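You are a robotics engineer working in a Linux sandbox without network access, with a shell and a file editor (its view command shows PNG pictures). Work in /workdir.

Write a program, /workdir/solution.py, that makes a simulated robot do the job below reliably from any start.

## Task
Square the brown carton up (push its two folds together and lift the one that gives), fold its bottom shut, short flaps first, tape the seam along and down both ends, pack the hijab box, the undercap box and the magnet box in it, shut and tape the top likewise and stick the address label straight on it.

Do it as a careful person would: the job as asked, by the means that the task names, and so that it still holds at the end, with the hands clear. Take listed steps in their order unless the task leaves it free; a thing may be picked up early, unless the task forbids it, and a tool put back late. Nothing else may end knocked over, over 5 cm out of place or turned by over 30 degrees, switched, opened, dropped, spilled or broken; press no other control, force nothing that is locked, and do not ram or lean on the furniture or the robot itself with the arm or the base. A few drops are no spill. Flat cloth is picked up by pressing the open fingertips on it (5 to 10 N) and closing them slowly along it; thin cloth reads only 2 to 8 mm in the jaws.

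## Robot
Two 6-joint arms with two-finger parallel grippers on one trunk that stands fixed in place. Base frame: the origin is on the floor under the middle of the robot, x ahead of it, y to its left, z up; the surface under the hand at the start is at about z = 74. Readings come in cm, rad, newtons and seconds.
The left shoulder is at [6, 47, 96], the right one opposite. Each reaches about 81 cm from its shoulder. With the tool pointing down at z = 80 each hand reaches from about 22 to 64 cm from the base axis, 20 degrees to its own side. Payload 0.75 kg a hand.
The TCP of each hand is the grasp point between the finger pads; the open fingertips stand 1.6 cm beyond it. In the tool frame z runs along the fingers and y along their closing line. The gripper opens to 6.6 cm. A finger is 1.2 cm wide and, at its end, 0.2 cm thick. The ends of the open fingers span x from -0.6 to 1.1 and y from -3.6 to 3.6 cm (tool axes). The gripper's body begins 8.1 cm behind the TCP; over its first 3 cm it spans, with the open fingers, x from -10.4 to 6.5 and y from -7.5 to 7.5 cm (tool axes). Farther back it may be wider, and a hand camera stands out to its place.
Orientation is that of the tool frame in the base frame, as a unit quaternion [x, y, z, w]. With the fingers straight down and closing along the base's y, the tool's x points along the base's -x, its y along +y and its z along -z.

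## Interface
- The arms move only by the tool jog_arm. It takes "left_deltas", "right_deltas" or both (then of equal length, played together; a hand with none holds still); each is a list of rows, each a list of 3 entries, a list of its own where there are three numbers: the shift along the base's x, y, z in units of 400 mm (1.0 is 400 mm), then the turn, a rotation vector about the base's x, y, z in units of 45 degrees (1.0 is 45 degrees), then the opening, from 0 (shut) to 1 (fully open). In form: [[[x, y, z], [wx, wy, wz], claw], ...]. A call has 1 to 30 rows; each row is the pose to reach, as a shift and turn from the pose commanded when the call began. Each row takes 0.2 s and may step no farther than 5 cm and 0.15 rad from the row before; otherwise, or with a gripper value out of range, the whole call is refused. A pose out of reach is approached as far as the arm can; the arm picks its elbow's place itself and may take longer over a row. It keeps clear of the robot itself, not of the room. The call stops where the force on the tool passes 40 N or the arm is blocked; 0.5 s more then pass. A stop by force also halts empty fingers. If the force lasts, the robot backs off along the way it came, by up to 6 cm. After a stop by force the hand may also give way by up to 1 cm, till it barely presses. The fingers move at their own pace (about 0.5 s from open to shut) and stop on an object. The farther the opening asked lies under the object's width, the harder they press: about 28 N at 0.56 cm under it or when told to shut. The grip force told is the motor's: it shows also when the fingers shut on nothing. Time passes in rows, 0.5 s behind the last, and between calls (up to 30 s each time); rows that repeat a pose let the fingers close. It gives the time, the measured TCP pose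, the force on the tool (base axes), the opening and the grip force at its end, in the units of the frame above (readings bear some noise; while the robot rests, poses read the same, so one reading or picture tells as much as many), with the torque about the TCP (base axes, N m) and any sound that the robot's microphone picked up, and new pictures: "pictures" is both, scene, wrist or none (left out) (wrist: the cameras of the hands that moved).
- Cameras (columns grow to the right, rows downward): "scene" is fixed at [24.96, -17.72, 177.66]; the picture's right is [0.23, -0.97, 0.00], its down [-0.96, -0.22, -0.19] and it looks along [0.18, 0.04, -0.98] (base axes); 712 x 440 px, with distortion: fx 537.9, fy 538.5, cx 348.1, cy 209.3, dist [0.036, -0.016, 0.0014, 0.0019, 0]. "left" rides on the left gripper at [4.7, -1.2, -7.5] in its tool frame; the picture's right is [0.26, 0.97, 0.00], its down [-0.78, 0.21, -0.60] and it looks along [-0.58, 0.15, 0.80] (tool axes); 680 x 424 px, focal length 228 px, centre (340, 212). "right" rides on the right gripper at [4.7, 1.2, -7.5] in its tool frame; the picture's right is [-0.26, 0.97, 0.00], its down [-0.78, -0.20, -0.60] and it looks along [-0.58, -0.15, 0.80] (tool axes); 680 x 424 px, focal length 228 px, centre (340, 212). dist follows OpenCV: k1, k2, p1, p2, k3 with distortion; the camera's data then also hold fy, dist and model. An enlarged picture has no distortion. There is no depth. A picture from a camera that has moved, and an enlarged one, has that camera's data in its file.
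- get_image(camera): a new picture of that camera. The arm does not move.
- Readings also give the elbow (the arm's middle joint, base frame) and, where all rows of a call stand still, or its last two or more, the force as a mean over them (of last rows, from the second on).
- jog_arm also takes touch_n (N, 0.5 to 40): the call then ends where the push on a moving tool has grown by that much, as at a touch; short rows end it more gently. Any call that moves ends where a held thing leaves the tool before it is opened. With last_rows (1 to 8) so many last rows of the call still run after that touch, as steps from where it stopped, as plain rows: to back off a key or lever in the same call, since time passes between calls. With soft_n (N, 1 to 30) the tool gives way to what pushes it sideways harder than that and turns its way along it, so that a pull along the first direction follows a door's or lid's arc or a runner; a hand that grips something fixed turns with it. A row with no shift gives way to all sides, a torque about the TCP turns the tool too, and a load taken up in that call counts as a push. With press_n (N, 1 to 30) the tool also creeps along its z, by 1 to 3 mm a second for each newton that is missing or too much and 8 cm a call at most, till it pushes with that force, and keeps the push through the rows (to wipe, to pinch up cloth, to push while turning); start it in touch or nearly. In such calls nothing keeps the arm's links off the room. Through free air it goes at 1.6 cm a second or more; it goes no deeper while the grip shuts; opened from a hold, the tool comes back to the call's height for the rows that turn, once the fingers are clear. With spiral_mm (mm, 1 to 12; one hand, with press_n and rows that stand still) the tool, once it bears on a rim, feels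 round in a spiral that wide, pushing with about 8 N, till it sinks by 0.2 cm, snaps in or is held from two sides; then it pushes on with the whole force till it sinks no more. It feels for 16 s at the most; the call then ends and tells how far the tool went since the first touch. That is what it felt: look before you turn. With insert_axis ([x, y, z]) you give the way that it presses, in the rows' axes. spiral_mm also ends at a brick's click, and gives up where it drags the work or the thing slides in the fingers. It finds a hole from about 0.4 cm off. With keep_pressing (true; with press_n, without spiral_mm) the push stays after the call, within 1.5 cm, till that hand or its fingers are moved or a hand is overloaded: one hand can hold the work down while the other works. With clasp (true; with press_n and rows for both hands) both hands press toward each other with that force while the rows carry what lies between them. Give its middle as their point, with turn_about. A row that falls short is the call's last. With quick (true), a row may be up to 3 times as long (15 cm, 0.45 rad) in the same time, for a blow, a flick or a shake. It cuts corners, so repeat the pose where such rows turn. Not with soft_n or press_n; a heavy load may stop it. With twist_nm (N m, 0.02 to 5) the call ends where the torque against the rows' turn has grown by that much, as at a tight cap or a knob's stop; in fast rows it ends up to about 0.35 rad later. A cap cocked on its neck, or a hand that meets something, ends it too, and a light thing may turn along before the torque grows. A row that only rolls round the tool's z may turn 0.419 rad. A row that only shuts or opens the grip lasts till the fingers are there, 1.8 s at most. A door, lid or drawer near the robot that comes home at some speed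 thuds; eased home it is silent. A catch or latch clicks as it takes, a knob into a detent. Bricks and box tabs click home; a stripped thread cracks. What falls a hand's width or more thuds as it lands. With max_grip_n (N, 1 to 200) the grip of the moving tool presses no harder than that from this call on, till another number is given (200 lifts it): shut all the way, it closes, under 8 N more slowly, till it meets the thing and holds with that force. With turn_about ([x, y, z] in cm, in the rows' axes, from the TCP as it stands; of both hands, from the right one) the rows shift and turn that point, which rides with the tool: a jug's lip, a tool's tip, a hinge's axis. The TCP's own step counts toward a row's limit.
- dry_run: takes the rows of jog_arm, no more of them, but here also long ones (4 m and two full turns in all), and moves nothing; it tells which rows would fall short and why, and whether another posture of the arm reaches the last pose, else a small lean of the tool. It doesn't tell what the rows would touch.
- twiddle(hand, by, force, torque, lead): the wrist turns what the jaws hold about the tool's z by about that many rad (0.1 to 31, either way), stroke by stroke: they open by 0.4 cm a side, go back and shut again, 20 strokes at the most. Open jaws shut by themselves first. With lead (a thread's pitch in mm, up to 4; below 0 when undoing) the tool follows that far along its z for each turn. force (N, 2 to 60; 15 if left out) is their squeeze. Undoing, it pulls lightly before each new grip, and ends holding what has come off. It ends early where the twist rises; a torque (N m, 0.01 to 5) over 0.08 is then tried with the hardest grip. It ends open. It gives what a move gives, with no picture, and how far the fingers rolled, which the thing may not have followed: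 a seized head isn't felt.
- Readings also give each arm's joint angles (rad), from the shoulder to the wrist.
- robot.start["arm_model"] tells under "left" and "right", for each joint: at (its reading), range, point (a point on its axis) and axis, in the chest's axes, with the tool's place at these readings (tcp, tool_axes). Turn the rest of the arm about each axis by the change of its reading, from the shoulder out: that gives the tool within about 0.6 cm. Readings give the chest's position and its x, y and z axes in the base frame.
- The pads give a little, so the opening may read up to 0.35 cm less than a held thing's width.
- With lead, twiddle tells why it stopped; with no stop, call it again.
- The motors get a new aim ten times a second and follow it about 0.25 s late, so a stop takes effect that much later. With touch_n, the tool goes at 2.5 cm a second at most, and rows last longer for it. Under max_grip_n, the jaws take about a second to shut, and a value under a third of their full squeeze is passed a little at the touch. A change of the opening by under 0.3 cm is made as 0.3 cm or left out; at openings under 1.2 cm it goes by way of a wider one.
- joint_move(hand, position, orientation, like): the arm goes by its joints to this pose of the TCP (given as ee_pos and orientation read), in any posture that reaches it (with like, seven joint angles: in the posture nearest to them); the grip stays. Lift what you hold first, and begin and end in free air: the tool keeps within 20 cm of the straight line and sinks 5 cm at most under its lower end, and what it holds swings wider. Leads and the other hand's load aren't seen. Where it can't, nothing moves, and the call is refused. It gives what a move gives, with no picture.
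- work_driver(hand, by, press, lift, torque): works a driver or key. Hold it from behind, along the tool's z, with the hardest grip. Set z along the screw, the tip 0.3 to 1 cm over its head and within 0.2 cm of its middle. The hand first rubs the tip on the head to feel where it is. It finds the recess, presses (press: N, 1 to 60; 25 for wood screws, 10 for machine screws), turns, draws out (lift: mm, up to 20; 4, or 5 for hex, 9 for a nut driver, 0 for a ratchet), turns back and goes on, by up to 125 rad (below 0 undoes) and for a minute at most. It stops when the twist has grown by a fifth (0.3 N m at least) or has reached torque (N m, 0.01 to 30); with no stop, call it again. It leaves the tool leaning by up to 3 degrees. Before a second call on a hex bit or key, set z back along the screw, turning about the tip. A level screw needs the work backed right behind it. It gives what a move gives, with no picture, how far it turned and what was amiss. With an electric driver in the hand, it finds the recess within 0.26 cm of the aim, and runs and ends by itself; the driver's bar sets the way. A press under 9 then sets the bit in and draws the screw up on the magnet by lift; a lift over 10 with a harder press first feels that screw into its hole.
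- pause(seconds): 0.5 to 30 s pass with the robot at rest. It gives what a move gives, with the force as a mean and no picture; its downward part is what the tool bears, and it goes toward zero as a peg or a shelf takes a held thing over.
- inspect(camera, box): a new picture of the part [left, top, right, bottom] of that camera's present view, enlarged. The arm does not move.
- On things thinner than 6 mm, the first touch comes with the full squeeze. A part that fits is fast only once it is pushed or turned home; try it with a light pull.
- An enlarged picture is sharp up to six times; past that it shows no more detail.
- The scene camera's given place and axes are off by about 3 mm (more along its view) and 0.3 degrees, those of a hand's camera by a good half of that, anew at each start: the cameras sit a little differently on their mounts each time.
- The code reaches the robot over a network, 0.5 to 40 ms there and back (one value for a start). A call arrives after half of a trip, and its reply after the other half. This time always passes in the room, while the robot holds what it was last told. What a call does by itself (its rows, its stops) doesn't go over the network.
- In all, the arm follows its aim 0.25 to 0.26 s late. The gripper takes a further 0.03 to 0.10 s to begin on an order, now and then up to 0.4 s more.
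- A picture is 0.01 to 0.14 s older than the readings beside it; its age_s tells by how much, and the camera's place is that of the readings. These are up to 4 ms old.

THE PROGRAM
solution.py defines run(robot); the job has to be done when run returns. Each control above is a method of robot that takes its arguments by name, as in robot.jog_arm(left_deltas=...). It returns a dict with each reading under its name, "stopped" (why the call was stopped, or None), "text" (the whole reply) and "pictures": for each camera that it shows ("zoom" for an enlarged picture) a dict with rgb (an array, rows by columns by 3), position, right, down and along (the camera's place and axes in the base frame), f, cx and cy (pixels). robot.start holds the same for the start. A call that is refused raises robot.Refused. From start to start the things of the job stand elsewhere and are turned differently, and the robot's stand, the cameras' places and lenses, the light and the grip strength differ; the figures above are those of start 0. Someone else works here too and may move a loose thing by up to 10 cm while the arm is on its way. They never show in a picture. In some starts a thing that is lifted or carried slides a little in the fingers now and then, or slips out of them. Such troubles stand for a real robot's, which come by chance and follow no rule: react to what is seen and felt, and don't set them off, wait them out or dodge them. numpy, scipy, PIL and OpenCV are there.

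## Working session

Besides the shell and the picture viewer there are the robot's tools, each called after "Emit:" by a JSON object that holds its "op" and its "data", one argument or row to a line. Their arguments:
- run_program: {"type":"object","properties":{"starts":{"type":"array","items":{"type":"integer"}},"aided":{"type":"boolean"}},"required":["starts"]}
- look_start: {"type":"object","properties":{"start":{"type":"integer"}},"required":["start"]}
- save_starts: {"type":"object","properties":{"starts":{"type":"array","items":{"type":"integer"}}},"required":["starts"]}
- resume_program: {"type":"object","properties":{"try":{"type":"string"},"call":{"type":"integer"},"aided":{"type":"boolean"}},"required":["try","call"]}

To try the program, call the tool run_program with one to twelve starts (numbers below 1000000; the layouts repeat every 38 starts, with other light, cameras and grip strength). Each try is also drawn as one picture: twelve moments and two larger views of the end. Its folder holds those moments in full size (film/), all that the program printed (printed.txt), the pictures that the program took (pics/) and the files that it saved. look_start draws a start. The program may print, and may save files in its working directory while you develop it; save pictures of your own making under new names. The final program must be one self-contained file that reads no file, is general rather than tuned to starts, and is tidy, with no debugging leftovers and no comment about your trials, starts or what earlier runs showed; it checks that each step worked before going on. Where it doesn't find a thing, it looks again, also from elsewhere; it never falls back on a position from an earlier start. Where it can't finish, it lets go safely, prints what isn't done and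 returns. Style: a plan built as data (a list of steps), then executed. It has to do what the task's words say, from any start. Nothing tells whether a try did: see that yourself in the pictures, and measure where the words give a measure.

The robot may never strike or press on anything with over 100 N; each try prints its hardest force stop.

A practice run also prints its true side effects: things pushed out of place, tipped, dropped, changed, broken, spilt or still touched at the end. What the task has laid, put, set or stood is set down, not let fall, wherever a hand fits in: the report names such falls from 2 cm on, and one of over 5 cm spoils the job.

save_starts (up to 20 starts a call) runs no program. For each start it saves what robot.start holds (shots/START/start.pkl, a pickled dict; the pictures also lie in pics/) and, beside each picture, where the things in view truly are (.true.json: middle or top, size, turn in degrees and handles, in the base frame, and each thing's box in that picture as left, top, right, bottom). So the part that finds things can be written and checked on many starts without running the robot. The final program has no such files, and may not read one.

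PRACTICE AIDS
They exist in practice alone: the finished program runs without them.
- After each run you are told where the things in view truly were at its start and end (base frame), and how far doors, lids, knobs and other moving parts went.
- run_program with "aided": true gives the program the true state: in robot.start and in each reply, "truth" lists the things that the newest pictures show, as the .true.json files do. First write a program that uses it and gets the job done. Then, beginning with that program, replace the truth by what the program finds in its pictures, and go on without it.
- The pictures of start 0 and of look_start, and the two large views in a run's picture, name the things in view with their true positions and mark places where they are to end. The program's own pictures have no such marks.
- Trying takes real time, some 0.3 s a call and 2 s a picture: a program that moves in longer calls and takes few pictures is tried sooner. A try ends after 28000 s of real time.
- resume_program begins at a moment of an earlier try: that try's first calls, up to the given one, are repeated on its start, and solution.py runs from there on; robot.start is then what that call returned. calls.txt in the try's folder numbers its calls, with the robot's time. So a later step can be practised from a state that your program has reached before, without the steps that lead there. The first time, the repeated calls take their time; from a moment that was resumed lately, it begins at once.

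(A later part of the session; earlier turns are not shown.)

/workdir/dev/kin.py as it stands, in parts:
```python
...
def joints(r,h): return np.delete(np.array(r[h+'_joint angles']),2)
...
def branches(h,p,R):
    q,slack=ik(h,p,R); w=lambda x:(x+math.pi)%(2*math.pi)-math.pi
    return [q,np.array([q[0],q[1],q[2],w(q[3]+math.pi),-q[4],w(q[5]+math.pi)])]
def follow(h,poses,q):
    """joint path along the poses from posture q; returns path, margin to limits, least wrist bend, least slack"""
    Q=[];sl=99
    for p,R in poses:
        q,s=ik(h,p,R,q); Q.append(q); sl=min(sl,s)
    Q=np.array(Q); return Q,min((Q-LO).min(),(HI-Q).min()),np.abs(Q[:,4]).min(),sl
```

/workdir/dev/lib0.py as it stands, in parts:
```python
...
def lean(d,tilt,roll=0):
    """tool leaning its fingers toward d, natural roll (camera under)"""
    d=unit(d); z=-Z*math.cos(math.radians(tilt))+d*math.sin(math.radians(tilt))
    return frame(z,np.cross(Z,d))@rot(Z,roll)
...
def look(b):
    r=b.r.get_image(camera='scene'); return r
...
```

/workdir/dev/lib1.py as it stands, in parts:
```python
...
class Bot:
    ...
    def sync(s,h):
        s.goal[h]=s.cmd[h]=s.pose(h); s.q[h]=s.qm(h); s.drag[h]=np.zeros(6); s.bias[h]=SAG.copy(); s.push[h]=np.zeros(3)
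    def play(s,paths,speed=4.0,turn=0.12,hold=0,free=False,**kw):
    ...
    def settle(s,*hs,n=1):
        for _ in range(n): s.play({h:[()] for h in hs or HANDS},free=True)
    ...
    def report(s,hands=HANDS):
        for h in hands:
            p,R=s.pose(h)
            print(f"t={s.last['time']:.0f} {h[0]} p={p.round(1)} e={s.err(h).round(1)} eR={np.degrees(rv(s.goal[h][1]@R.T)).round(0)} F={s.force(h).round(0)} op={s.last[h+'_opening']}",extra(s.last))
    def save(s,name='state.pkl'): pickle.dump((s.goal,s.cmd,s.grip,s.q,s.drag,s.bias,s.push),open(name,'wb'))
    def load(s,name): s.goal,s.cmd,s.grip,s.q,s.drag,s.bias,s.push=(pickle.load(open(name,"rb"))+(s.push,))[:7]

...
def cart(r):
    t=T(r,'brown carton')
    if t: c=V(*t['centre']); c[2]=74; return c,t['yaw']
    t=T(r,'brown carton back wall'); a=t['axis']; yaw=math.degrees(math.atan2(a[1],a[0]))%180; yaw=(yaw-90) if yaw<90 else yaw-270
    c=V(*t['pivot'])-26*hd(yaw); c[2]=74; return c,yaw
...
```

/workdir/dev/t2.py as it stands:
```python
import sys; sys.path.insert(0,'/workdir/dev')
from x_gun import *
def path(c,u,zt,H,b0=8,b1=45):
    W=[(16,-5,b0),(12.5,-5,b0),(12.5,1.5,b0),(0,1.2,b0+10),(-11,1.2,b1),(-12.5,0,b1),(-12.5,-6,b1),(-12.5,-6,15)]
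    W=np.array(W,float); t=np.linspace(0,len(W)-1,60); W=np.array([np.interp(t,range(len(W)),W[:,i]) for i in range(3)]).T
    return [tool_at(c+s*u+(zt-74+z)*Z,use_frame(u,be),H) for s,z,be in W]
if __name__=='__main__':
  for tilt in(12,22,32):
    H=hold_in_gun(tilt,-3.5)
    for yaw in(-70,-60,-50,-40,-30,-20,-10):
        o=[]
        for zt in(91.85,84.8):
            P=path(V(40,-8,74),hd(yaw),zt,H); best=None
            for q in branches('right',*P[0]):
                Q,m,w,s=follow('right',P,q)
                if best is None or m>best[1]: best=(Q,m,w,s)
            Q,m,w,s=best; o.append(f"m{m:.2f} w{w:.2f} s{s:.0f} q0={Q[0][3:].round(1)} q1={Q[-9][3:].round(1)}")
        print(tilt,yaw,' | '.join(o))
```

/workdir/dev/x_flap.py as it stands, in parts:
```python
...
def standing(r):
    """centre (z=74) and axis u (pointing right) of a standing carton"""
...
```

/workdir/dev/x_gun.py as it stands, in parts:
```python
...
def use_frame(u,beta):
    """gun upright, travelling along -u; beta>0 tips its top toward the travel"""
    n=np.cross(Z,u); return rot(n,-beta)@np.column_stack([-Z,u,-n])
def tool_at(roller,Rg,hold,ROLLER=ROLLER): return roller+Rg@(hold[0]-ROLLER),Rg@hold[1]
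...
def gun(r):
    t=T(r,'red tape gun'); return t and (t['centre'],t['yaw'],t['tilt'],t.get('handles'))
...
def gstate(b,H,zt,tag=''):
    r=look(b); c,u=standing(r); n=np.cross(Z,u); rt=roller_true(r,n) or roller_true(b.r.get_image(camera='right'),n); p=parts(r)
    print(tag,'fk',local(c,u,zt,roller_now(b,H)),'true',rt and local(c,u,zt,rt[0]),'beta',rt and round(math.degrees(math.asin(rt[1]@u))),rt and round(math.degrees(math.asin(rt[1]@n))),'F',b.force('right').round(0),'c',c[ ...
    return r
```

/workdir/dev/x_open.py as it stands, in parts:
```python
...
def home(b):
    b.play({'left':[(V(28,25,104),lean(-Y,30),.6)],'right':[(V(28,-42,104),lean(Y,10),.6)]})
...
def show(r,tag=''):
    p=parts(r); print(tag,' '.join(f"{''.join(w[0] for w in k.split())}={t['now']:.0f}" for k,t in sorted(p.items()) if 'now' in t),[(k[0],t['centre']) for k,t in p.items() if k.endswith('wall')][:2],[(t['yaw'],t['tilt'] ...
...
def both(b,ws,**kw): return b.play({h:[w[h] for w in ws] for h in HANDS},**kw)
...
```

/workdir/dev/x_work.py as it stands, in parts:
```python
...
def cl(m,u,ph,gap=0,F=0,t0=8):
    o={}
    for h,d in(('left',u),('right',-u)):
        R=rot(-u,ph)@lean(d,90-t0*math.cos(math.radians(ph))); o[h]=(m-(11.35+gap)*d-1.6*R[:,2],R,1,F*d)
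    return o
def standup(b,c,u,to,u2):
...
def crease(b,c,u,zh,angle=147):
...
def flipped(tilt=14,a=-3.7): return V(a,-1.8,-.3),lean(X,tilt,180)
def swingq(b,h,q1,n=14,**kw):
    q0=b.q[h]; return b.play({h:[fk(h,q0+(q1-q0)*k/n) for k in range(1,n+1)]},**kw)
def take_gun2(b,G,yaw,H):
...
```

View /workdir/v/a.png

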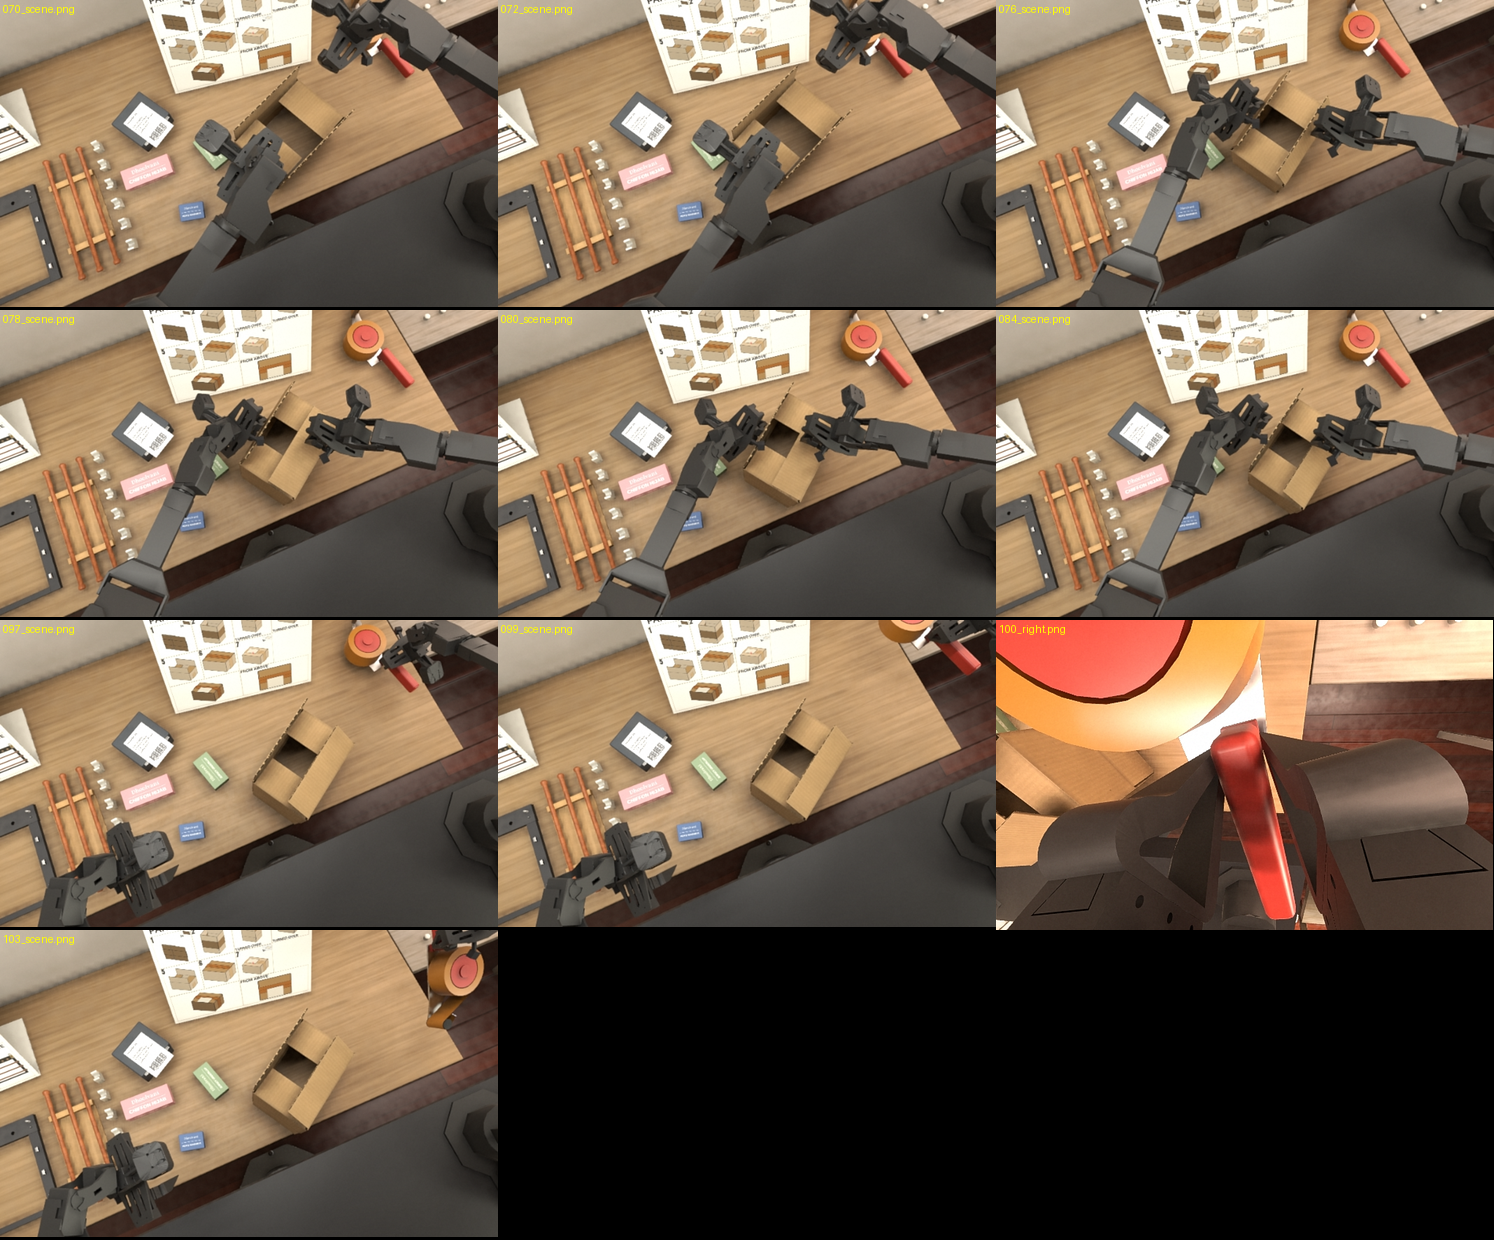

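```bash
cd /workdir; cat > dev/t5.py <<'E'
import sys; sys.path.insert(0,'/workdir/dev')
from t2 import *
c=V(40,-3,74)
for roll,tilts in((0,(14,25,35,45)),(180,(14,25))):
  for tilt in tilts:
    H=(V(-3.7,-1.8,-.3),lean(X,tilt,roll))
    for yaw in(-100,-90,-75,-62):
        o=[]
        for zt in(91.85,84.8):
            P=path(c,hd(yaw),zt,H); best=None
            for q in branches('right',*P[0]):
                Q,m,w,s=follow('right',P,q)
                if best is None or m>best[1]: best=(Q,m,w,s)
            Q,m,w,s=best; k=np.argmin(np.minimum(Q-LO,HI-Q).min(0)); o.append(f"m{m:.2f}(j{k}) w{w:.2f} s{s:.0f} {Q[0][3:].round(1)} {Q[-9][3:].round(1)}")
        print(roll,tilt,yaw,' | '.join(o))
E
python dev/t5.py
```

```text
0 14 -100 m-0.04(j1) w1.31 s-17 [-1.4  1.3 -1.2] [-1.4  1.7 -2.4] | m-0.13(j1) w1.28 s-16 [-1.5  1.3 -1. ] [-1.4  1.7 -2.4]
0 14 -90 m-0.03(j1) w1.06 s-13 [-1.6  1.1 -1.2] [-1.4  1.6 -2.5] | m-0.13(j1) w1.08 s-12 [-1.7  1.1 -0.9] [-1.4  1.5 -2.4]
0 14 -75 m-0.02(j1) w0.68 s-6 [-1.9  0.7 -1.1] [-1.4  1.4 -2.5] | m-0.13(j1) w0.75 s-5 [-2.2  0.8 -0.8] [-1.4  1.3 -2.4]
0 14 -62 m0.21(j1) w0.36 s0 [-2.5  0.4 -0.7] [-1.4  1.2 -2.3] | m0.14(j1) w0.47 s2 [-2.7  0.6 -0.5] [-1.5  1.1 -2.1]
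0 25 -100 m-0.01(j1) w1.25 s-20 [-1.2  1.3 -1.4] [-1.3  1.8 -2.5] | m-0.10(j1) w1.19 s-18 [-1.3  1.2 -1.2] [-1.3  1.8 -2.4]
0 25 -90 m-0.00(j1) w1.01 s-16 [-1.3  1.  -1.5] [-1.3  1.7 -2.5] | m-0.10(j1) w0.96 s-15 [-1.5  1.  -1.2] [-1.3  1.7 -2.4]
0 25 -75 m0.01(j1) w0.60 s-9 [-1.4  0.6 -1.6] [-1.2  1.5 -2.6] | m-0.09(j1) w0.61 s-8 [-1.8  0.6 -1.1] [-1.3  1.5 -2.5]
0 25 -62 m0.03(j1) w0.26 s-3 [-1.5  0.3 -1.7] [-1.2  1.4 -2.6] | m-0.09(j1) w0.34 s-1 [-2.3  0.3 -0.9] [-1.2  1.3 -2.5]
0 35 -100 m0.01(j1) w1.25 s-22 [-1.   1.2 -1.6] [-1.2  1.9 -2.4] | m-0.08(j1) w1.13 s-21 [-1.1  1.1 -1.4] [-1.1  1.9 -2.4]
0 35 -90 m0.02(j1) w1.02 s-19 [-1.1  1.  -1.7] [-1.2  1.8 -2.5] | m-0.07(j1) w0.91 s-17 [-1.2  0.9 -1.4] [-1.1  1.8 -2.4]
0 35 -75 m0.03(j1) w0.66 s-12 [-1.   0.7 -2. ] [-1.2  1.7 -2.6] | m-0.07(j1) w0.57 s-11 [-1.3  0.6 -1.6] [-1.1  1.6 -2.5]
0 35 -62 m0.05(j1) w0.40 s-6 [-0.7  0.4 -2.4] [-1.1  1.5 -2.7] | m-0.06(j1) w0.27 s-5 [-1.3  0.3 -1.9] [-1.1  1.5 -2.6]
0 45 -100 m0.03(j1) w1.27 s-25 [-0.8  1.3 -1.7] [-1.1  2.1 -2.4] | m-0.06(j1) w1.13 s-24 [-0.9  1.1 -1.6] [-1.   2.  -2.3]
0 45 -90 m0.04(j1) w1.08 s-22 [-0.8  1.1 -1.9] [-1.1  2.  -2.5] | m-0.05(j1) w0.93 s-20 [-0.9  0.9 -1.7] [-1.   1.9 -2.4]
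0 45 -75 m0.05(j1) w0.81 s-15 [-0.7  0.8 -2.3] [-1.1  1.8 -2.6] | m-0.04(j1) w0.64 s-14 [-0.9  0.6 -2. ] [-1.   1.8 -2.5]
0 45 -62 m0.07(j1) w0.64 s-9 [-0.4  0.6 -2.7] [-1.   1.7 -2.7] | m-0.03(j1) w0.44 s-8 [-0.6  0.4 -2.5] [-1.   1.6 -2.6]
180 14 -100 m-0.04(j1) w1.31 s-17 [-1.4  1.3  1.9] [-1.4  1.7  0.7] | m-0.13(j1) w1.28 s-16 [-1.5  1.3  2.2] [-1.4  1.7  0.8]
180 14 -90 m-0.03(j1) w1.06 s-13 [-1.6  1.1  1.9] [-1.4  1.6  0.7] | m-0.13(j1) w1.08 s-12 [-1.7  1.1  2.2] [-1.4  1.5  0.8]
180 14 -75 m-0.02(j1) w0.68 s-6 [-1.9  0.7  2.1] [-1.4  1.4  0.6] | m-0.13(j1) w0.75 s-5 [-2.2  0.8  2.4] [-1.4  1.3  0.7]
180 14 -62 m0.21(j1) w0.36 s0 [-2.5  0.4  2.4] [-1.4  1.2  0.8] | m0.14(j1) w0.47 s2 [-2.7  0.6  2.7] [-1.5  1.1  1. ]
180 25 -100 m-0.01(j1) w1.25 s-20 [-1.2  1.3  1.7] [-1.3  1.8  0.7] | m-0.10(j1) w1.19 s-18 [-1.3  1.2  2. ] [-1.3  1.8  0.8]
180 25 -90 m-0.00(j1) w1.01 s-16 [-1.3  1.   1.7] [-1.3  1.7  0.6] | m-0.10(j1) w0.96 s-15 [-1.5  1.   2. ] [-1.3  1.7  0.7]
180 25 -75 m0.01(j1) w0.60 s-9 [-1.4  0.6  1.6] [-1.2  1.5  0.6] | m-0.09(j1) w0.61 s-8 [-1.8  0.6  2. ] [-1.3  1.5  0.7]
180 25 -62 m0.03(j1) w0.26 s-3 [-1.5  0.3  1.5] [-1.2  1.4  0.5] | m-0.09(j1) w0.34 s-1 [-2.3  0.3  2.3] [-1.2  1.3  0.6]
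```

```bash
cd /workdir; cat >> dev/x_work.py <<'E'
def give(b,h,d):
    J=jac(h,b.q[h])[:3]; return d@(J/STIFF)@J.T@d
def shove(b,poses,F0,Fmax,tol=.7,tries=3,**kw):
    """poses: list of hand->(p,R,g,dir); the push along dir grows till the hand keeps up"""
    F={h:F0 for h in poses[0]}
    for w in poses:
        for k in range(tries):
            if not b.play({h:[w[h][:3]+(F[h]*w[h][3],)] for h in w},**kw): return False
            lag={h:b.err(h)@w[h][3] for h in w}
            print('  ',{h[0]:(round(F[h],1),round(lag[h],1)) for h in w},end='')
            for h in w: F[h]=np.clip(F[h]+np.clip(.7*lag[h]/give(b,h,w[h][3]),-2.5,2.5),0,Fmax)
            if max(lag.values())<tol: break
        print()
    return True
def long2(c,u,zh,th,F=0,r=5.6):
    o={}; n=np.cross(Z,u); s,k=sc(th)
    for h,e,head,roll,tl,s0 in(('left',-n,-30,-90,46,1.5),('right',n,115,90,35,0)):
        tip=c+(zh-74)*Z-7.7*e+r*(s*e+k*Z)+(-k*e*.6+s*Z*.15)+s0*u
        R=lean(rot(Z,head)@u,tl,roll); o[h]=(tip-1.6*R[:,2],R,0,F*(k*e-s*Z))
    return o
def fold_long(b,c,u,zh):
    both(b,[up(long2(c,u,zh,-20),4.5*Z),long2(c,u,zh,-20)],free=True); b.settle()
    both(b,[long2(c,u,zh,-3)],speed=1.5)
    shove(b,[long2(c,u,zh,t,1) for t in(12,26,40,55,70,82,90)],4.5,10,speed=1.5); show(look(b),90)
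    b.last=b.r.pause(seconds=10)
    both(b,[long2(c,u,zh,t) for t in range(80,29,-10)],speed=1.5); show(look(b),'back')
    both(b,[up(long2(c,u,zh,20),4*Z)]); home(b)
E
cat > solution.py <<'E'
import sys; sys.path.insert(0,'/workdir/dev')
from x_work import *
def run(robot):
    robot.start.update(robot.pause(seconds=.5))
    b=Bot(robot); r=look(b); c,yaw=cart(r)
    standup(b,c,hd(yaw),V(40,-5,74),hd(-56)); c,u=standing(look(b)); print(c,u)
    crease(b,c,u,91.3,153); c,u=standing(look(b))
    fold_long(b,c,u,91.65)
    H=flipped(); take_gun2(b,V(59.9,-46.1,76.9),10,H); c,u=standing(look(b)); print(c,u)
    p,R=tool_at(c+20*u+15*Z,use_frame(u,8),H); q=min(branches('right',p,R),key=lambda q:abs(q[3])); print(b.q['right'],q)
    qa=b.q['right'].copy(); qa[5]=q[5]; qa[3]=q[3]; swingq(b,'right',qa,n=12); print(gun(look(b)))
    qb=ik('right',p+6*Z+6*u,R,q)[0]; print(qb); swingq(b,'right',qb,n=16,turn=.08); b.report(['right']); print(b.qm('right'),joints(b.last,'right'))
    b.go('right',p,R); b.settle('right',n=2); gstate(b,H,91.85); b.r.get_image(camera='right'); b.save()
E
```

```text
(no output)
```

Emit:
{"op": "resume_program", "data": {
  "try": "029_start22",
  "call": 31,
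  "aided": true
}}

```text
start 22: the program crashed; ended at 111 s after 19 calls; force stops 0; side effects: none; picture: runs/046_start22/film.png
truly, at the start (base frame, cm): brown carton middle [38.6, -7.2, 74.2], turned -85.0 degrees; hijab box middle [48.9, 30.0, 75.9], turned -92.0 degrees; brown carton inside top [34.2, -7.5, 81.8], turned -85.0 degrees; undercap box middle [47.6, 11.6, 75.7], turned 17.0 degrees; magnet box middle [34.1, 22.8, 75.3], turned -104.0 degrees; address label middle [60.0, 24.3, 81.5], turned -60.0 degrees; rung bracket middle [38.3, 40.5, 76.1], turned -90.0 degrees; brown carton left bottom flap middle [29.9, -4.4, 74.8], turned to 0.0 degrees (shut 90.0, open 0.0); brown carton front bottom flap middle [29.8, -7.9, 74.2], turned to 0.0 degrees (shut 90.0, open 0.0); rung bracket middle [44.1, 40.5, 76.1], turned -86.0 degrees; brown carton left wall middle [38.4, -3.7, 74.8], turned to 2.0 degrees (shut 90.0, open 0.0); rung bracket middle [32.5, 40.5, 76.1], turned -94.0 degrees; rung bracket middle [49.9, 40.5, 76.1], turned -94.0 degrees; brown carton back bottom flap middle [31.0, -22.8, 75.1], turned to 0.0 degrees (shut 90.0, open 0.0); brown carton back wall middle [39.9, -22.1, 75.1], turned to 178.0 degrees (shut 90.0, open 0.0); rung middle [46.5, 45.7, 75.9], turned 0.0 degrees
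truly, at the end (base frame, cm): hijab box middle [48.9, 30.0, 75.9], turned -92.0 degrees; undercap box middle [47.6, 11.7, 75.7], turned 17.0 degrees; magnet box middle [34.1, 22.8, 75.3], turned -104.0 degrees; address label middle [60.0, 24.3, 81.5], turned -60.0 degrees; brown carton left top flap middle [41.3, 10.0, 85.7], turned to 0.1 degrees (shut 90.0, open 0.0); brown carton back wall middle [39.4, -5.5, 91.0], turned to 95.2 degrees (shut 90.0, open 0.0); brown carton left wall middle [33.7, 6.1, 85.3], turned to 84.8 degrees (shut 90.0, open 0.0); brown carton back top flap middle [47.3, -1.4, 91.4], turned to 0.0 degrees (shut 90.0, open 0.0); brown carton back bottom flap middle [31.5, -9.5, 90.6], turned to 0.1 degrees (shut 90.0, open 0.0); brown carton right wall middle [43.9, -13.5, 81.8], turned to 84.8 degrees (shut 90.0, open 0.0); brown carton left bottom flap middle [26.2, 2.2, 84.9], turned to -0.0 degrees (shut 90.0, open 0.0); brown carton right top flap middle [51.5, -9.6, 82.1], turned to 0.0 degrees (shut 90.0, open 0.0); brown carton right bottom flap middle [36.4, -17.3, 81.4], turned to 0.0 degrees (shut 90.0, open 0.0); brown carton front top flap middle [46.2, 2.2, 76.6], turned to 1.6 degrees (shut 90.0, open 0.0); brown carton front bottom flap middle [30.4, -6.0, 75.8], turned to 2.1 degrees (shut 90.0, open 0.0); leaflet middle [74.5, -7.7, 87.3], turned -99.0 degrees
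truly, parts that move: brown carton left bottom flap turns from 90 (shut) to 0 (open) degrees: 0 at the start, 0 to 0 on the way, -0 at the end; brown carton front bottom flap turns from 90 (shut) to 0 (open) degrees: 0 at the start, 0 to 2.1 on the way, 2.1 at the end; brown carton left wall turns from 90 (shut) to 0 (open) degrees: 2 at the start, 2 to 93.6 on the way, 84.8 at the end; brown carton back bottom flap turns from 90 (shut) to 0 (open) degrees: 0 at the start, 0 to 0.1 on the way, 0.1 at the end; brown carton back wall turns from 90 (shut) to 0 (open) degrees: 178 at the start, 86.5 to 178 on the way, 95.2 at the end; brown carton right bottom flap turns from 90 (shut) to 0 (open) degrees: 0 at the start, 0 to 0 on the way, 0 at the end; brown carton right wall turns from 90 (shut) to 0 (open) degrees: 92.5 at the start, 84.8 to 93.6 on the way, 84.8 at the end; brown carton right top flap turns from 90 (shut) to 0 (open) degrees: 0 at the start, 0 to 0 on the way, 0 at the end
't take that pose from this posture; short by 1.5 cm and 0.087 rad)
[43.35 -1.35 74.  ] [-0.96 -0.28  0.  ]
   WARN right [ 0.42  0.97  0.4   0.83  2.22 -1.87] 0.3
   REACH right hand out of reach, approached as far as the arm can: row 4 (row 4: joint 5 at its end (1 is at the shoulder); short by 0.3 cm and 0.035 rad)
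   WARN right [ 0.44  1.05  0.2   0.88  2.26 -1.84] -0.0
   REACH right hand out of reach, approached as far as the arm can: row 1 (row 1: joint 5 at its end (1 is at the shoulder); short by 0.9 cm and 0.105 rad)
down bbf=0 btf=0 bw=95 fbf=2 ftf=2 lbf=-0 ltf=0 lw=85 rbf=0 rtf=0 rw=85 [('f', [38.3, -1.9, 76.1]), ('b', [39.4, -5.5, 91.0])] [(-62.0, 9)]
t=111 l p=[ 36.5   9.3 101.1] e=[0. 0. 0.] eR=[0. 0. 0.] F=[-6.  5. -1.] op=6.59 right hand out of reach, approached as far as the arm can: row 1 (row 1: joint 5 at its end (1 is at the shoulder); short by 0.9 cm and 0.105 rad)
t=111 r p=[ 45.7 -16.2 101.7] e=[0. 0. 0.] eR=[0. 0. 0.] F=[-16.  -2. -12.] op=6.59 right hand out of reach, approached as far as the arm can: row 1 (row 1: joint 5 at its end (1 is at the shoulder); short by 0.9 cm and 0.105 rad)
   WARN right [ 0.44  1.03  0.27  0.85  2.24 -1.89] 0.0
Traceback (most recent call last):
  File "solution.py", line 7, in run
    crease(b,c,u,91.3,153); c,u=standing(look(b))
    ~~~~~~^^^^^^^^^^^^^^^^
  File "/workdir/dev/x_work.py", line 26, in crease
    both(b,[{h:P(w[h]/2-.2,-2.8,0,2,(6.6+(w[h]-6.6)*k)/6.6)[h] for h in HANDS} for k in(.3,.6,1)],hold=4); show(look(b),'pinch'); b.report()
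    ~~~~^^^^^^^^^^^^^^^^^^^^^^^^^^^^^^^^^^^^^^^^^^^^^^^^^^^^^^^^^^^^^^^^^^^^^^^^^^^^^^^^^^^^^^^^^^^^^^^^^
  File "/workdir/dev/x_open.py", line 45, in both
    def both(b,ws,**kw): return b.play({h:[w[h] for w in ws] for h in HANDS},**kw)
                                ~~~~~~^^^^^^^^^^^^^^^^^^^^^^^^^^^^^^^^^^^^^^^^^^^^
  File "/workdir/dev/lib1.py", line 49, in play
    s.last=s.r.jog_arm(**{h+'_deltas':a[h] for h in paths},**kw); i=j
           ~~~~~~~~~~~^^^^^^^^^^^^^^^^^^^^^^^^^^^^^^^^^^^^^^^^^^
Refused: -0.56862750473309 is not a number from 0 to 1
```

```bash
cd /workdir; head -20 runs/046_start22/printed.txt | cut -c1-260; cat > dev/t6.py <<'E'
import sys; sys.path.insert(0,'/workdir/dev')
from x_work import *
for yaw in(-90,-75,-62,-56):
    u=hd(yaw); m=V(40,-5,91)
    W=[cl(m,hd(-90+(yaw+90)*k/6),0) for k in range(7)]+[cl(m,u,ph) for ph in range(10,91,10)]
    for h in HANDS:
        P=[w[h][:2] for w in W]; Q,mm,w,s=follow(h,P,ik(h,*P[0])[0]); print(yaw,h,f'm{mm:.2f} w{w:.2f} s{s:.0f}',Q[0].round(1),Q[6].round(1),Q[-1].round(1))
E
python dev/t6.py
```

```text
t=99 l p=[41.2  0.  82.5] e=[0.2 0.5 0. ] eR=[-0. -0.  0.] F=[-9. 14.  6.] op=6.59 
t=99 r p=[ 41.9 -25.   82.5] e=[-0.  -0.4  0. ] eR=[-0.  0. -0.] F=[-7. -8.  8.] op=6.59 
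   WARN left [ 0.92  0.43  2.26  2.96  0.98 -3.06] 29.5
   REACH left hand out of reach, approached as far as the arm can: row 10 (row 10: joint 4, 6 at its end (1 is at the shoulder); short by 0.9 cm and 0.052 rad)
lift bbf=0 btf=0 bw=91 ftf=0 lbf=-0 ltf=0 lw=89 rbf=0 rtf=0 rw=89 [('f', [39.9, -6.4, 82.7]), ('r', [46.3, -15.8, 90.3])] [(-56.0, 1)]
   WARN left [ 0.98  0.41  2.28  3.07  0.99 -3.03] 30.1
   REACH left hand out of reach, approached as far as the arm can: row 1 (row 1: joint 4, 6 at its end (1 is at the shoulder); short by 0.5 cm and 0.035 rad)
turned bbf=0 btf=0 bw=91 ftf=0 lbf=-0 ltf=0 lw=89 rbf=0 rtf=0 rw=89 [('f', [39.5, -6.1, 82.9]), ('r', [46.2, -15.5, 90.2])] [(-56.0, 3)]
   WARN left [ 0.97  0.51  2.29  3.05  1.16 -2.47] 30.1
   REACH left hand out of reach, approached as far as the arm can: row 4 (row 4: joint 4 at its end (1 is at the shoulder); short by 0.4 cm and 0.122 rad)
t=104 l p=[33.   4.6 92.1] e=[0. 0. 0.] eR=[0. 0. 0.] F=[-5.  8.  6.] op=6.59 left hand out of reach, approached as far as the arm can: row 4 (row 4: joint 4 at its end (1 is at the shoulder); short by 0.4 cm and 0.122 rad)
t=104 r p=[ 47.4 -15.6  89.5] e=[0. 0. 0.] eR=[0. 0. 0.] F=[ -6. -15.   3.] op=6.59 left hand out of reach, approached as far as the arm can: row 4 (row 4: joint 4 at its end (1 is at the shoulder); short by 0.4 cm and 0.122 rad)
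   WARN left [ 0.97  0.48  2.29  3.05  1.15 -2.46] 30.2
   REACH left hand out of reach, approached as far as the arm can: row 3 (row 3: joint 4 at its end (1 is at the shoulder); short by 0.3 cm and 0.052 rad)
let go bbf=0 btf=0 bw=86 ftf=0 lbf=-0 ltf=0 lw=94 rbf=0 rtf=0 rw=94 [('f', [35.1, -8.6, 84.6]), ('r', [45.6, -15.2, 89.1])] [(-58.0, 45)]
   REACH left hand out of reach, approached as far as the arm can: row 8 (row 8: the arm can't take that pose from this posture; short by 1.5 cm and 0.087 rad)
[43.35 -1.35 74.  ] [-0.96 -0.28  0.  ]
   WARN right [ 0.42  0.97  0.4   0.83  2.22 -1.87] 0.3
   REACH right hand out of reach, approached as far as the arm can: row 4 (row 4: joint 5 at its end (1 is at the shoulder); short by 0.3 cm and 0.035 rad)
   WARN right [ 0.44  1.05  0.2   0.88  2.26 -1.84] -0.0
-90 left m0.51 w1.16 s20 [ 0.5  0.6  1.9  1.9  1.2 -2.5] [ 0.5  0.6  1.9  1.9  1.2 -2.5] [ 0.5  0.6  1.9  2.   1.3 -1.1]
-90 right m0.46 w1.31 s24 [ 0.3  0.5  2.1  1.7  1.3 -2.6] [ 0.3  0.5  2.1  1.7  1.3 -2.6] [ 0.3  0.6  2.1  1.8  1.5 -1.1]
-75 left m0.24 w1.05 s21 [ 0.5  0.6  1.9  1.9  1.2 -2.5] [ 0.7  0.4  2.2  2.4  1.  -2.8] [ 0.7  0.5  2.2  2.5  1.2 -1.3]
-75 right m0.46 w1.31 s15 [ 0.3  0.5  2.1  1.7  1.3 -2.6] [ 0.2  0.7  1.7  1.5  1.5 -2.4] [ 0.2  0.7  1.7  1.5  1.6 -0.9]
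-62 left m0.00 w1.01 s21 [ 0.5  0.6  1.9  1.9  1.2 -2.5] [ 0.9  0.4  2.3  2.9  1.  -3. ] [ 0.9  0.5  2.3  2.9  1.2 -1.5]
-62 right m0.28 w1.31 s8 [ 0.3  0.5  2.1  1.7  1.3 -2.6] [ 0.3  0.9  1.3  1.3  1.7 -2.2] [ 0.3  0.9  1.3  1.4  1.8 -0.7]
-56 left m-0.13 w1.01 s21 [ 0.5  0.6  1.9  1.9  1.2 -2.5] [ 1.   0.4  2.3  3.2  1.  -3.2] [ 1.   0.5  2.3  3.2  1.2 -1.6]
-56 right m0.17 w1.31 s5 [ 0.3  0.5  2.1  1.7  1.3 -2.6] [ 0.3  1.   1.1  1.3  1.8 -2.1] [ 0.3  1.   1.1  1.4  1.8 -0.6]
```

```bash
cd /workdir; cat >> dev/x_work.py <<'E'
def posture(h,poses):
    """the posture at the first pose from which the whole run of poses is best followed"""
    P=[poses[0]]
    for (p0,R0),(p,R) in zip(poses,poses[1:]):
        d=rv(R@R0.T); k=max(1,math.ceil(max(np.linalg.norm(p-p0)/3,np.linalg.norm(d)/.1)))
        P+=[(p0+(p-p0)*j/k,Rot.from_rotvec(d*j/k).as_matrix()@R0) for j in range(1,k+1)]
    o=[]
    for q in branches(h,*P[0]):
        Q,m,w,s=follow(h,P,q); o.append((min((Q-LO)[:,3:].min(),(HI-Q)[:,3:].min(),.6)-.05*np.abs(Q[:,3]).mean(),Q[0],m,w,s))
    o=max(o,key=lambda x:x[0]); print('   posture',h,o[1].round(1),f'm{o[2]:.2f} w{o[3]:.2f} s{o[4]:.0f}'); return o[1]
def jline(h,qs,step=4.,turn=.13):
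    out=[]
    for a,e in zip(qs,qs[1:]):
        S=[fk(h,a+(e-a)*k/20) for k in range(21)]
        k=max(1,math.ceil(20*max(max(np.linalg.norm(y[0]-x[0])/step,np.linalg.norm(rv(y[1]@x[1].T))/turn) for x,y in zip(S,S[1:]))))
        out+=[fk(h,a+(e-a)*j/k) for j in range(1,k+1)]
    return out
def route(q0,q1):
    if q0[4]*q1[4]>0: return [q0,q1]
    a=q0.copy(); a[[3,5]]=q1[[3,5]] if q0[4]>0 else q0[[3,5]]; a[4]=math.copysign(.35,q0[4]); e=a.copy(); e[4]=-a[4]
    a[:3]=e[:3]=q0[:3] if q0[4]>0 else q1[:3]
    return [q0,a,e,q1]
def transit(b,qs,g={},turn=.13):
    L={h:jline(h,route(b.q[h],q),turn=turn) for h,q in qs.items()}; n=max(map(len,L.values()))
    ok=b.play({h:[l[min(i,len(l)-1)]+(g.get(h),0*Z) for i in range(n)] for h,l in L.items()},speed=4.5,turn=.14,free=True)
    for h,q in qs.items():
        if np.abs(joints(b.last,h)-q).max()>.3: print('   BRANCH',h,joints(b.last,h),q)
    return ok
def begin(b,ws): return transit(b,{h:posture(h,[w[h][:2] for w in ws]) for h in ws[0]},{h:ws[0][h][2] for h in ws[0]})
def home(b):
    transit(b,{'left':ik('left',V(28,25,104),lean(-Y,30))[0],'right':ik('right',V(28,-42,104),lean(Y,10))[0]})
def standup(b,c,u,to,u2):
    m=c+8.3*Z; hi=to+17*Z; lo=to+12.5*Z
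    A=[cl(m+16*Z,u,0,7),cl(m,u,0,2)]; B=[cl(m+8*Z,u,0,F=6),cl(hi,u2,0,F=6)]; C=[cl(hi,u2,ph,F=6) for ph in range(10,91,10)]
    begin(b,A+B+C); both(b,A[1:],free=True); b.settle()
    both(b,[cl(m,u,0),cl(m,u,0,F=6)],speed=1)
    both(b,B,speed=2); show(look(b),'lift')
    both(b,C); show(look(b),'turned')
    both(b,[cl(lo,u2,90,F=6)],speed=1)
    both(b,[cl(lo,u2,90),cl(lo,u2,90,3)],speed=1); show(look(b),'let go')
    both(b,[cl(lo+18*Z,u2,90,7)]); home(b)
E
cat > solution.py <<'E'
import sys; sys.path.insert(0,'/workdir/dev')
from x_work import *
def run(robot):
    robot.start.update(robot.pause(seconds=.5))
    b=Bot(robot); r=look(b); c,yaw=cart(r)
    standup(b,c,hd(yaw),V(40,-5,74),hd(-56)); c,u=standing(look(b)); print(c,u)
    crease(b,c,u,91.3,153); c,u=standing(look(b))
    fold_long(b,c,u,91.65)
    H=flipped(); take_gun2(b,V(59.9,-46.1,76.9),10,H); c,u=standing(look(b)); print(c,u)
    p,R=tool_at(c+20*u+15*Z,use_frame(u,8),H); q=min(branches('right',p,R),key=lambda q:abs(q[3])); print(b.q['right'],q)
    qb=ik('right',p+6*Z+6*u,R,q)[0]; print(qb); transit(b,{'right':qb},turn=.1); b.report(['right'])
    b.go('right',p,R); b.settle('right',n=2); gstate(b,H,91.85); b.r.get_image(camera='right'); b.save()
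E
```

```text
(no output)
```

Emit:
{"op": "resume_program", "data": {
  "try": "029_start22",
  "call": 31,
  "aided": true
}}

```text
start 22: the program crashed; ended at 122 s after 22 calls; force stops 0; side effects: none; picture: runs/047_start22/film.png
truly, at the start (base frame, cm): brown carton middle [38.6, -7.2, 74.2], turned -85.0 degrees; hijab box middle [48.9, 30.0, 75.9], turned -92.0 degrees; brown carton inside top [34.2, -7.5, 81.8], turned -85.0 degrees; undercap box middle [47.6, 11.6, 75.7], turned 17.0 degrees; magnet box middle [34.1, 22.8, 75.3], turned -104.0 degrees; address label middle [60.0, 24.3, 81.5], turned -60.0 degrees; rung bracket middle [38.3, 40.5, 76.1], turned -90.0 degrees; brown carton left bottom flap middle [29.9, -4.4, 74.8], turned to 0.0 degrees (shut 90.0, open 0.0); brown carton front bottom flap middle [29.8, -7.9, 74.2], turned to 0.0 degrees (shut 90.0, open 0.0); rung bracket middle [44.1, 40.5, 76.1], turned -86.0 degrees; brown carton left wall middle [38.4, -3.7, 74.8], turned to 2.0 degrees (shut 90.0, open 0.0); rung bracket middle [32.5, 40.5, 76.1], turned -94.0 degrees; rung bracket middle [49.9, 40.5, 76.1], turned -94.0 degrees; brown carton back bottom flap middle [31.0, -22.8, 75.1], turned to 0.0 degrees (shut 90.0, open 0.0); brown carton back wall middle [39.9, -22.1, 75.1], turned to 178.0 degrees (shut 90.0, open 0.0); rung middle [46.5, 45.7, 75.9], turned 0.0 degrees
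truly, at the end (base frame, cm): brown carton middle [33.5, -9.5, 86.6], turned -62.0 degrees; hijab box middle [48.9, 30.0, 75.9], turned -92.0 degrees; brown carton inside top [40.3, -5.9, 91.1], turned -62.0 degrees; undercap box middle [47.6, 11.6, 75.7], turned 17.0 degrees; magnet box middle [34.1, 22.8, 75.3], turned -104.0 degrees; address label middle [60.0, 24.3, 81.5], turned -60.0 degrees; brown carton right bottom flap middle [45.3, -15.3, 95.1], turned to 0.0 degrees (shut 90.0, open 0.0); brown carton front bottom flap middle [33.5, -9.5, 95.5], turned to 0.1 degrees (shut 90.0, open 0.0); brown carton right wall middle [45.3, -15.2, 86.6], turned to 94.4 degrees (shut 90.0, open 0.0); brown carton back bottom flap middle [46.5, -1.3, 95.5], turned to 0.0 degrees (shut 90.0, open 0.0); brown carton right top flap middle [45.3, -15.3, 78.2], turned to 0.0 degrees (shut 90.0, open 0.0); brown carton left bottom flap middle [34.7, 4.5, 95.1], turned to -0.0 degrees (shut 90.0, open 0.0); brown carton front top flap middle [33.5, -9.5, 77.8], turned to 0.4 degrees (shut 90.0, open 0.0); brown carton back wall middle [46.5, -1.3, 86.6], turned to 85.6 degrees (shut 90.0, open 0.0); red tape gun middle [59.9, -46.1, 76.9], turned 10.0 degrees; brown carton left wall middle [34.7, 4.5, 86.6], turned to 94.4 degrees (shut 90.0, open 0.0)
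truly, parts that move: brown carton left bottom flap turns from 90 (shut) to 0 (open) degrees: 0 at the start, 0 to 0 on the way, -0 at the end; brown carton front bottom flap turns from 90 (shut) to 0 (open) degrees: 0 at the start, 0 to 0.1 on the way, 0.1 at the end; brown carton left wall turns from 90 (shut) to 0 (open) degrees: 2 at the start, 2 to 99.9 on the way, 94.4 at the end; brown carton back bottom flap turns from 90 (shut) to 0 (open) degrees: 0 at the start, 0 to 0 on the way, 0 at the end; brown carton back wall turns from 90 (shut) to 0 (open) degrees: 178 at the start, 80.1 to 178 on the way, 85.6 at the end; brown carton right bottom flap turns from 90 (shut) to 0 (open) degrees: 0 at the start, 0 to 0 on the way, 0 at the end; brown carton right wall turns from 90 (shut) to 0 (open) degrees: 92.5 at the start, 84.7 to 99.9 on the way, 94.4 at the end; brown carton right top flap turns from 90 (shut) to 0 (open) degrees: 0 at the start, 0 to 0 on the way, 0 at the end
pose from this posture; short by 1.5 cm and 0.087 rad)
   BRANCH left [ 0.5  -0.34  2.03  0.36 -0.04  1.22] [ 0.5  -0.35  2.08  0.49  1.18 -1.21]
   BRANCH right [ 0.1  -0.02  1.66  0.57  1.67 -1.08] [ 0.07 -0.46  2.09  0.17  1.5  -1.51]
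[40.3 -5.9 74. ] [ 0.54 -0.84 -0.  ]
   REACH left hand out of reach, approached as far as the arm can: row 1 (row 1: the arm can't take that pose from this posture; short by 1.5 cm and 0.087 rad)
   REACH left hand out of reach, approached as far as the arm can: row 1 (row 1: the arm can't take that pose from this posture; short by 1.3 cm and 0.07 rad)
down bbf=0 bw=86 fbf=0 ftf=0 lbf=-0 lw=94 rbf=0 rtf=0 rw=94 [('f', [33.5, -9.5, 86.6]), ('r', [45.3, -15.2, 86.6])] [(-62.0, 90)]
t=122 l p=[ 45.9  25.7 121.1] e=[0. 0. 0.] eR=[0. 0. 0.] F=[ 3. -2. -2.] op=6.59 left hand out of reach, approached as far as the arm can: row 1 (row 1: the arm can't take that pose from this posture; short by 1.3 cm and 0.07 rad)
t=122 r p=[ 38.5 -31.4 106.8] e=[0. 0. 0.] eR=[0. 0. 0.] F=[-8. -2. -3.] op=6.59 left hand out of reach, approached as far as the arm can: row 1 (row 1: the arm can't take that pose from this posture; short by 1.3 cm and 0.07 rad)
Traceback (most recent call last):
  File "solution.py", line 7, in run
    crease(b,c,u,91.3,153); c,u=standing(look(b))
    ~~~~~~^^^^^^^^^^^^^^^^
  File "/workdir/dev/x_work.py", line 26, in crease
    both(b,[{h:P(w[h]/2-.2,-2.8,0,2,(6.6+(w[h]-6.6)*k)/6.6)[h] for h in HANDS} for k in(.3,.6,1)],hold=4); show(look(b),'pinch'); b.report()
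    ~~~~^^^^^^^^^^^^^^^^^^^^^^^^^^^^^^^^^^^^^^^^^^^^^^^^^^^^^^^^^^^^^^^^^^^^^^^^^^^^^^^^^^^^^^^^^^^^^^^^^
  File "/workdir/dev/x_open.py", line 45, in both
    def both(b,ws,**kw): return b.play({h:[w[h] for w in ws] for h in HANDS},**kw)
                                ~~~~~~^^^^^^^^^^^^^^^^^^^^^^^^^^^^^^^^^^^^^^^^^^^^
  File "/workdir/dev/lib1.py", line 49, in play
    s.last=s.r.jog_arm(**{h+'_deltas':a[h] for h in paths},**kw); i=j
           ~~~~~~~~~~~^^^^^^^^^^^^^^^^^^^^^^^^^^^^^^^^^^^^^^^^^^
Refused: -0.9036989510002617 is not a number from 0 to 1
```

```bash
cd /workdir; head -12 runs/047_start22/printed.txt | cut -c1-260; python - <<'E'
import pickle
s=pickle.load(open('/workdir/shots/22/start.pkl','rb'))
for j in s['arm_model']['left']['joints'] if 'joints' in s['arm_model']['left'] else [s['arm_model']['left']]: print(j)
print(s['text'][-900:])
E
```

```text
   posture left [ 0.5  0.4  1.9 -1.3 -1.1  0.8] m0.35 w0.96 s16
   posture right [-0.1  0.3  2.   1.4  1.6 -2.4] m0.17 w1.43 s5
lift bbf=0 btf=0 bw=95 ftf=0 lbf=-0 ltf=-0 lw=85 rbf=0 rtf=0 rw=85 [('f', [39.4, -5.2, 82.8]), ('r', [46.0, -15.1, 90.4])] [(-57.0, 1)]
turned bbf=0 btf=0 bw=80 ftf=0 lbf=-0 ltf=-0 lw=100 rbf=0 rtf=0 rw=100 [('f', [34.0, -10.0, 92.5]), ('r', [45.2, -15.4, 91.7])] [(-63.0, 92)]
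let go bbf=0 btf=0 bw=86 fbf=0 lbf=-0 ltf=-0 lw=94 rbf=0 rtf=0 rw=94 [('f', [33.5, -9.5, 86.6]), ('l', [34.7, 4.5, 86.6])] [(-62.0, 90)]
   REACH left hand out of reach, approached as far as the arm can: row 11 (row 11: the arm can't take that pose from this posture; short by 1.5 cm and 0.087 rad)
   BRANCH left [ 0.5  -0.34  2.03  0.36 -0.04  1.22] [ 0.5  -0.35  2.08  0.49  1.18 -1.21]
   BRANCH right [ 0.1  -0.02  1.66  0.57  1.67 -1.08] [ 0.07 -0.46  2.09  0.17  1.5  -1.51]
[40.3 -5.9 74. ] [ 0.54 -0.84 -0.  ]
   REACH left hand out of reach, approached as far as the arm can: row 1 (row 1: the arm can't take that pose from this posture; short by 1.5 cm and 0.087 rad)
   REACH left hand out of reach, approached as far as the arm can: row 1 (row 1: the arm can't take that pose from this posture; short by 1.3 cm and 0.07 rad)
down bbf=0 bw=86 fbf=0 ftf=0 lbf=-0 lw=94 rbf=0 rtf=0 rw=94 [('f', [33.5, -9.5, 86.6]), ('r', [45.3, -15.2, 86.6])] [(-62.0, 90)]
{'at': [0.45797, 0.10769, 0.0, 1.68389, 0.00227, 1.3631, 0.45623], 'range': [[-3.05433, 3.05433], [-1.81514, 1.22173], [0.0, 0.0], [0.03491, 3.10669], [-3.05433, 3.05433], [-1.8326, 2.19911], [-3.05433, 3.05433]], 'point': [[6.0, 47.0, -4.81], [6.0, 47.0, 0.0], [6.0, 47.0, 0.0], [14.2, 42.96, 29.19], [31.71, 34.33, 24.81], [40.46, 30.02, 22.62], [40.33, 30.06, 12.14]], 'axis': [[0.0, 0.0, -1.0], [0.4421, 0.897, 0.0], [0.0, 0.0, 0.0], [0.4421, 0.897, 0.0], [-0.8752, 0.4314, 0.2189], [0.4416, 0.8972, -0.0022], [0.0127, -0.0038, 0.9999]], 'slides': [False, False, False, False, False, False, False], 'tcp': [40.21, 30.09, 2.65], 'tool_axes': [[-0.9999, 0.0004, 0.0119], [0.0004, 1.0, 0.0038], [-0.0119, 0.0038, -0.9999]]}
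time: 0.0
left_ee_pos: [40.2, 30.12, 98.67]
left_orientation: [0.0, 1.0, 0.002, -0.006]
left_contact_force: [-0.7, 0.1, 0.6]
left_moment: [0.02, 0.01, 0.01]
left_opening: 6.59
left_gripper_force: 0.0
left_joint angles: [0.457, 0.108, 0.0, 1.684, 0.002, 1.363, 0.456]
left_elbow: [14.2, 43.01, 125.22]
right_ee_pos: [33.72, -9.93, 99.33]
right_orientation: [-0.003, 1.0, -0.006, -0.006]
right_contact_force: [0.2, -0.2, -0.4]
right_moment: [0.01, -0.02, 0.03]
right_opening: 6.59
right_gripper_force: 0.0
right_joint angles: [0.927, 0.382, 0.0, 1.265, 0.003, 1.511, 0.922]
right_elbow: [16.0, -33.6, 121.58]
chest position: [-0.01, 0.01, 96.01]
chest axes: [[1.0, 0.0004, 0.0], [-0.0004, 1.0, 0.0], [0.0, 0.0, 1.0]]
```

```bash
cd /workdir; cat >> dev/x_work.py <<'E'
def glide(b,routes,g={},turn=.13):
    L={h:jline(h,qs,turn=turn) for h,qs in routes.items()}; n=max(map(len,L.values()))
    return b.play({h:[l[min(i,len(l)-1)]+(g.get(h),0*Z) for i in range(n)] for h,l in L.items()},speed=4.5,turn=.14,free=True)
def transit(b,qs,g={},turn=.13):
    R={h:route(b.q[h],q) for h,q in qs.items()}; cross=[h for h in R if len(R[h])>2]
    if cross: glide(b,{h:R[h][:2] for h in cross},g,turn)
    for h in cross:
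        p,M=fk(h,R[h][2]); b.last=b.r.joint_move(hand=h,position=p.tolist(),orientation=Rot.from_matrix(M).as_quat().tolist(),like=np.insert(R[h][2],2,0).tolist()); b.sync(h)
    ok=glide(b,{h:[b.q[h],q] for h,q in qs.items()},g,turn)
    for h,q in qs.items():
        if np.abs(joints(b.last,h)-q).max()>.3: print('   BRANCH',h,joints(b.last,h),q)
    return ok
E
cat runs/047_start22/calls.txt | tail -24 | tr '\n' ';'
```

```text
29 89.2 s pause;30 92.5 s jog_arm;31 92.5 s get_image;32 93.6 s pause;33 93.6 s get_image;34 99.6 s jog_arm;35 101.3 s jog_arm;36 102.9 s jog_arm;37 103.6 s jog_arm;38 105.1 s jog_arm;39 107.7 s jog_arm;40 107.7 s get_image;41 112.1 s jog_arm;42 112.1 s get_image;43 113.6 s jog_arm;44 115.4 s jog_arm;45 115.4 s get_image;46 117.0 s jog_arm;47 119.8 s jog_arm;48 119.8 s get_image;49 120.6 s jog_arm;50 121.4 s jog_arm;51 122.2 s jog_arm;52 122.2 s get_image;
```

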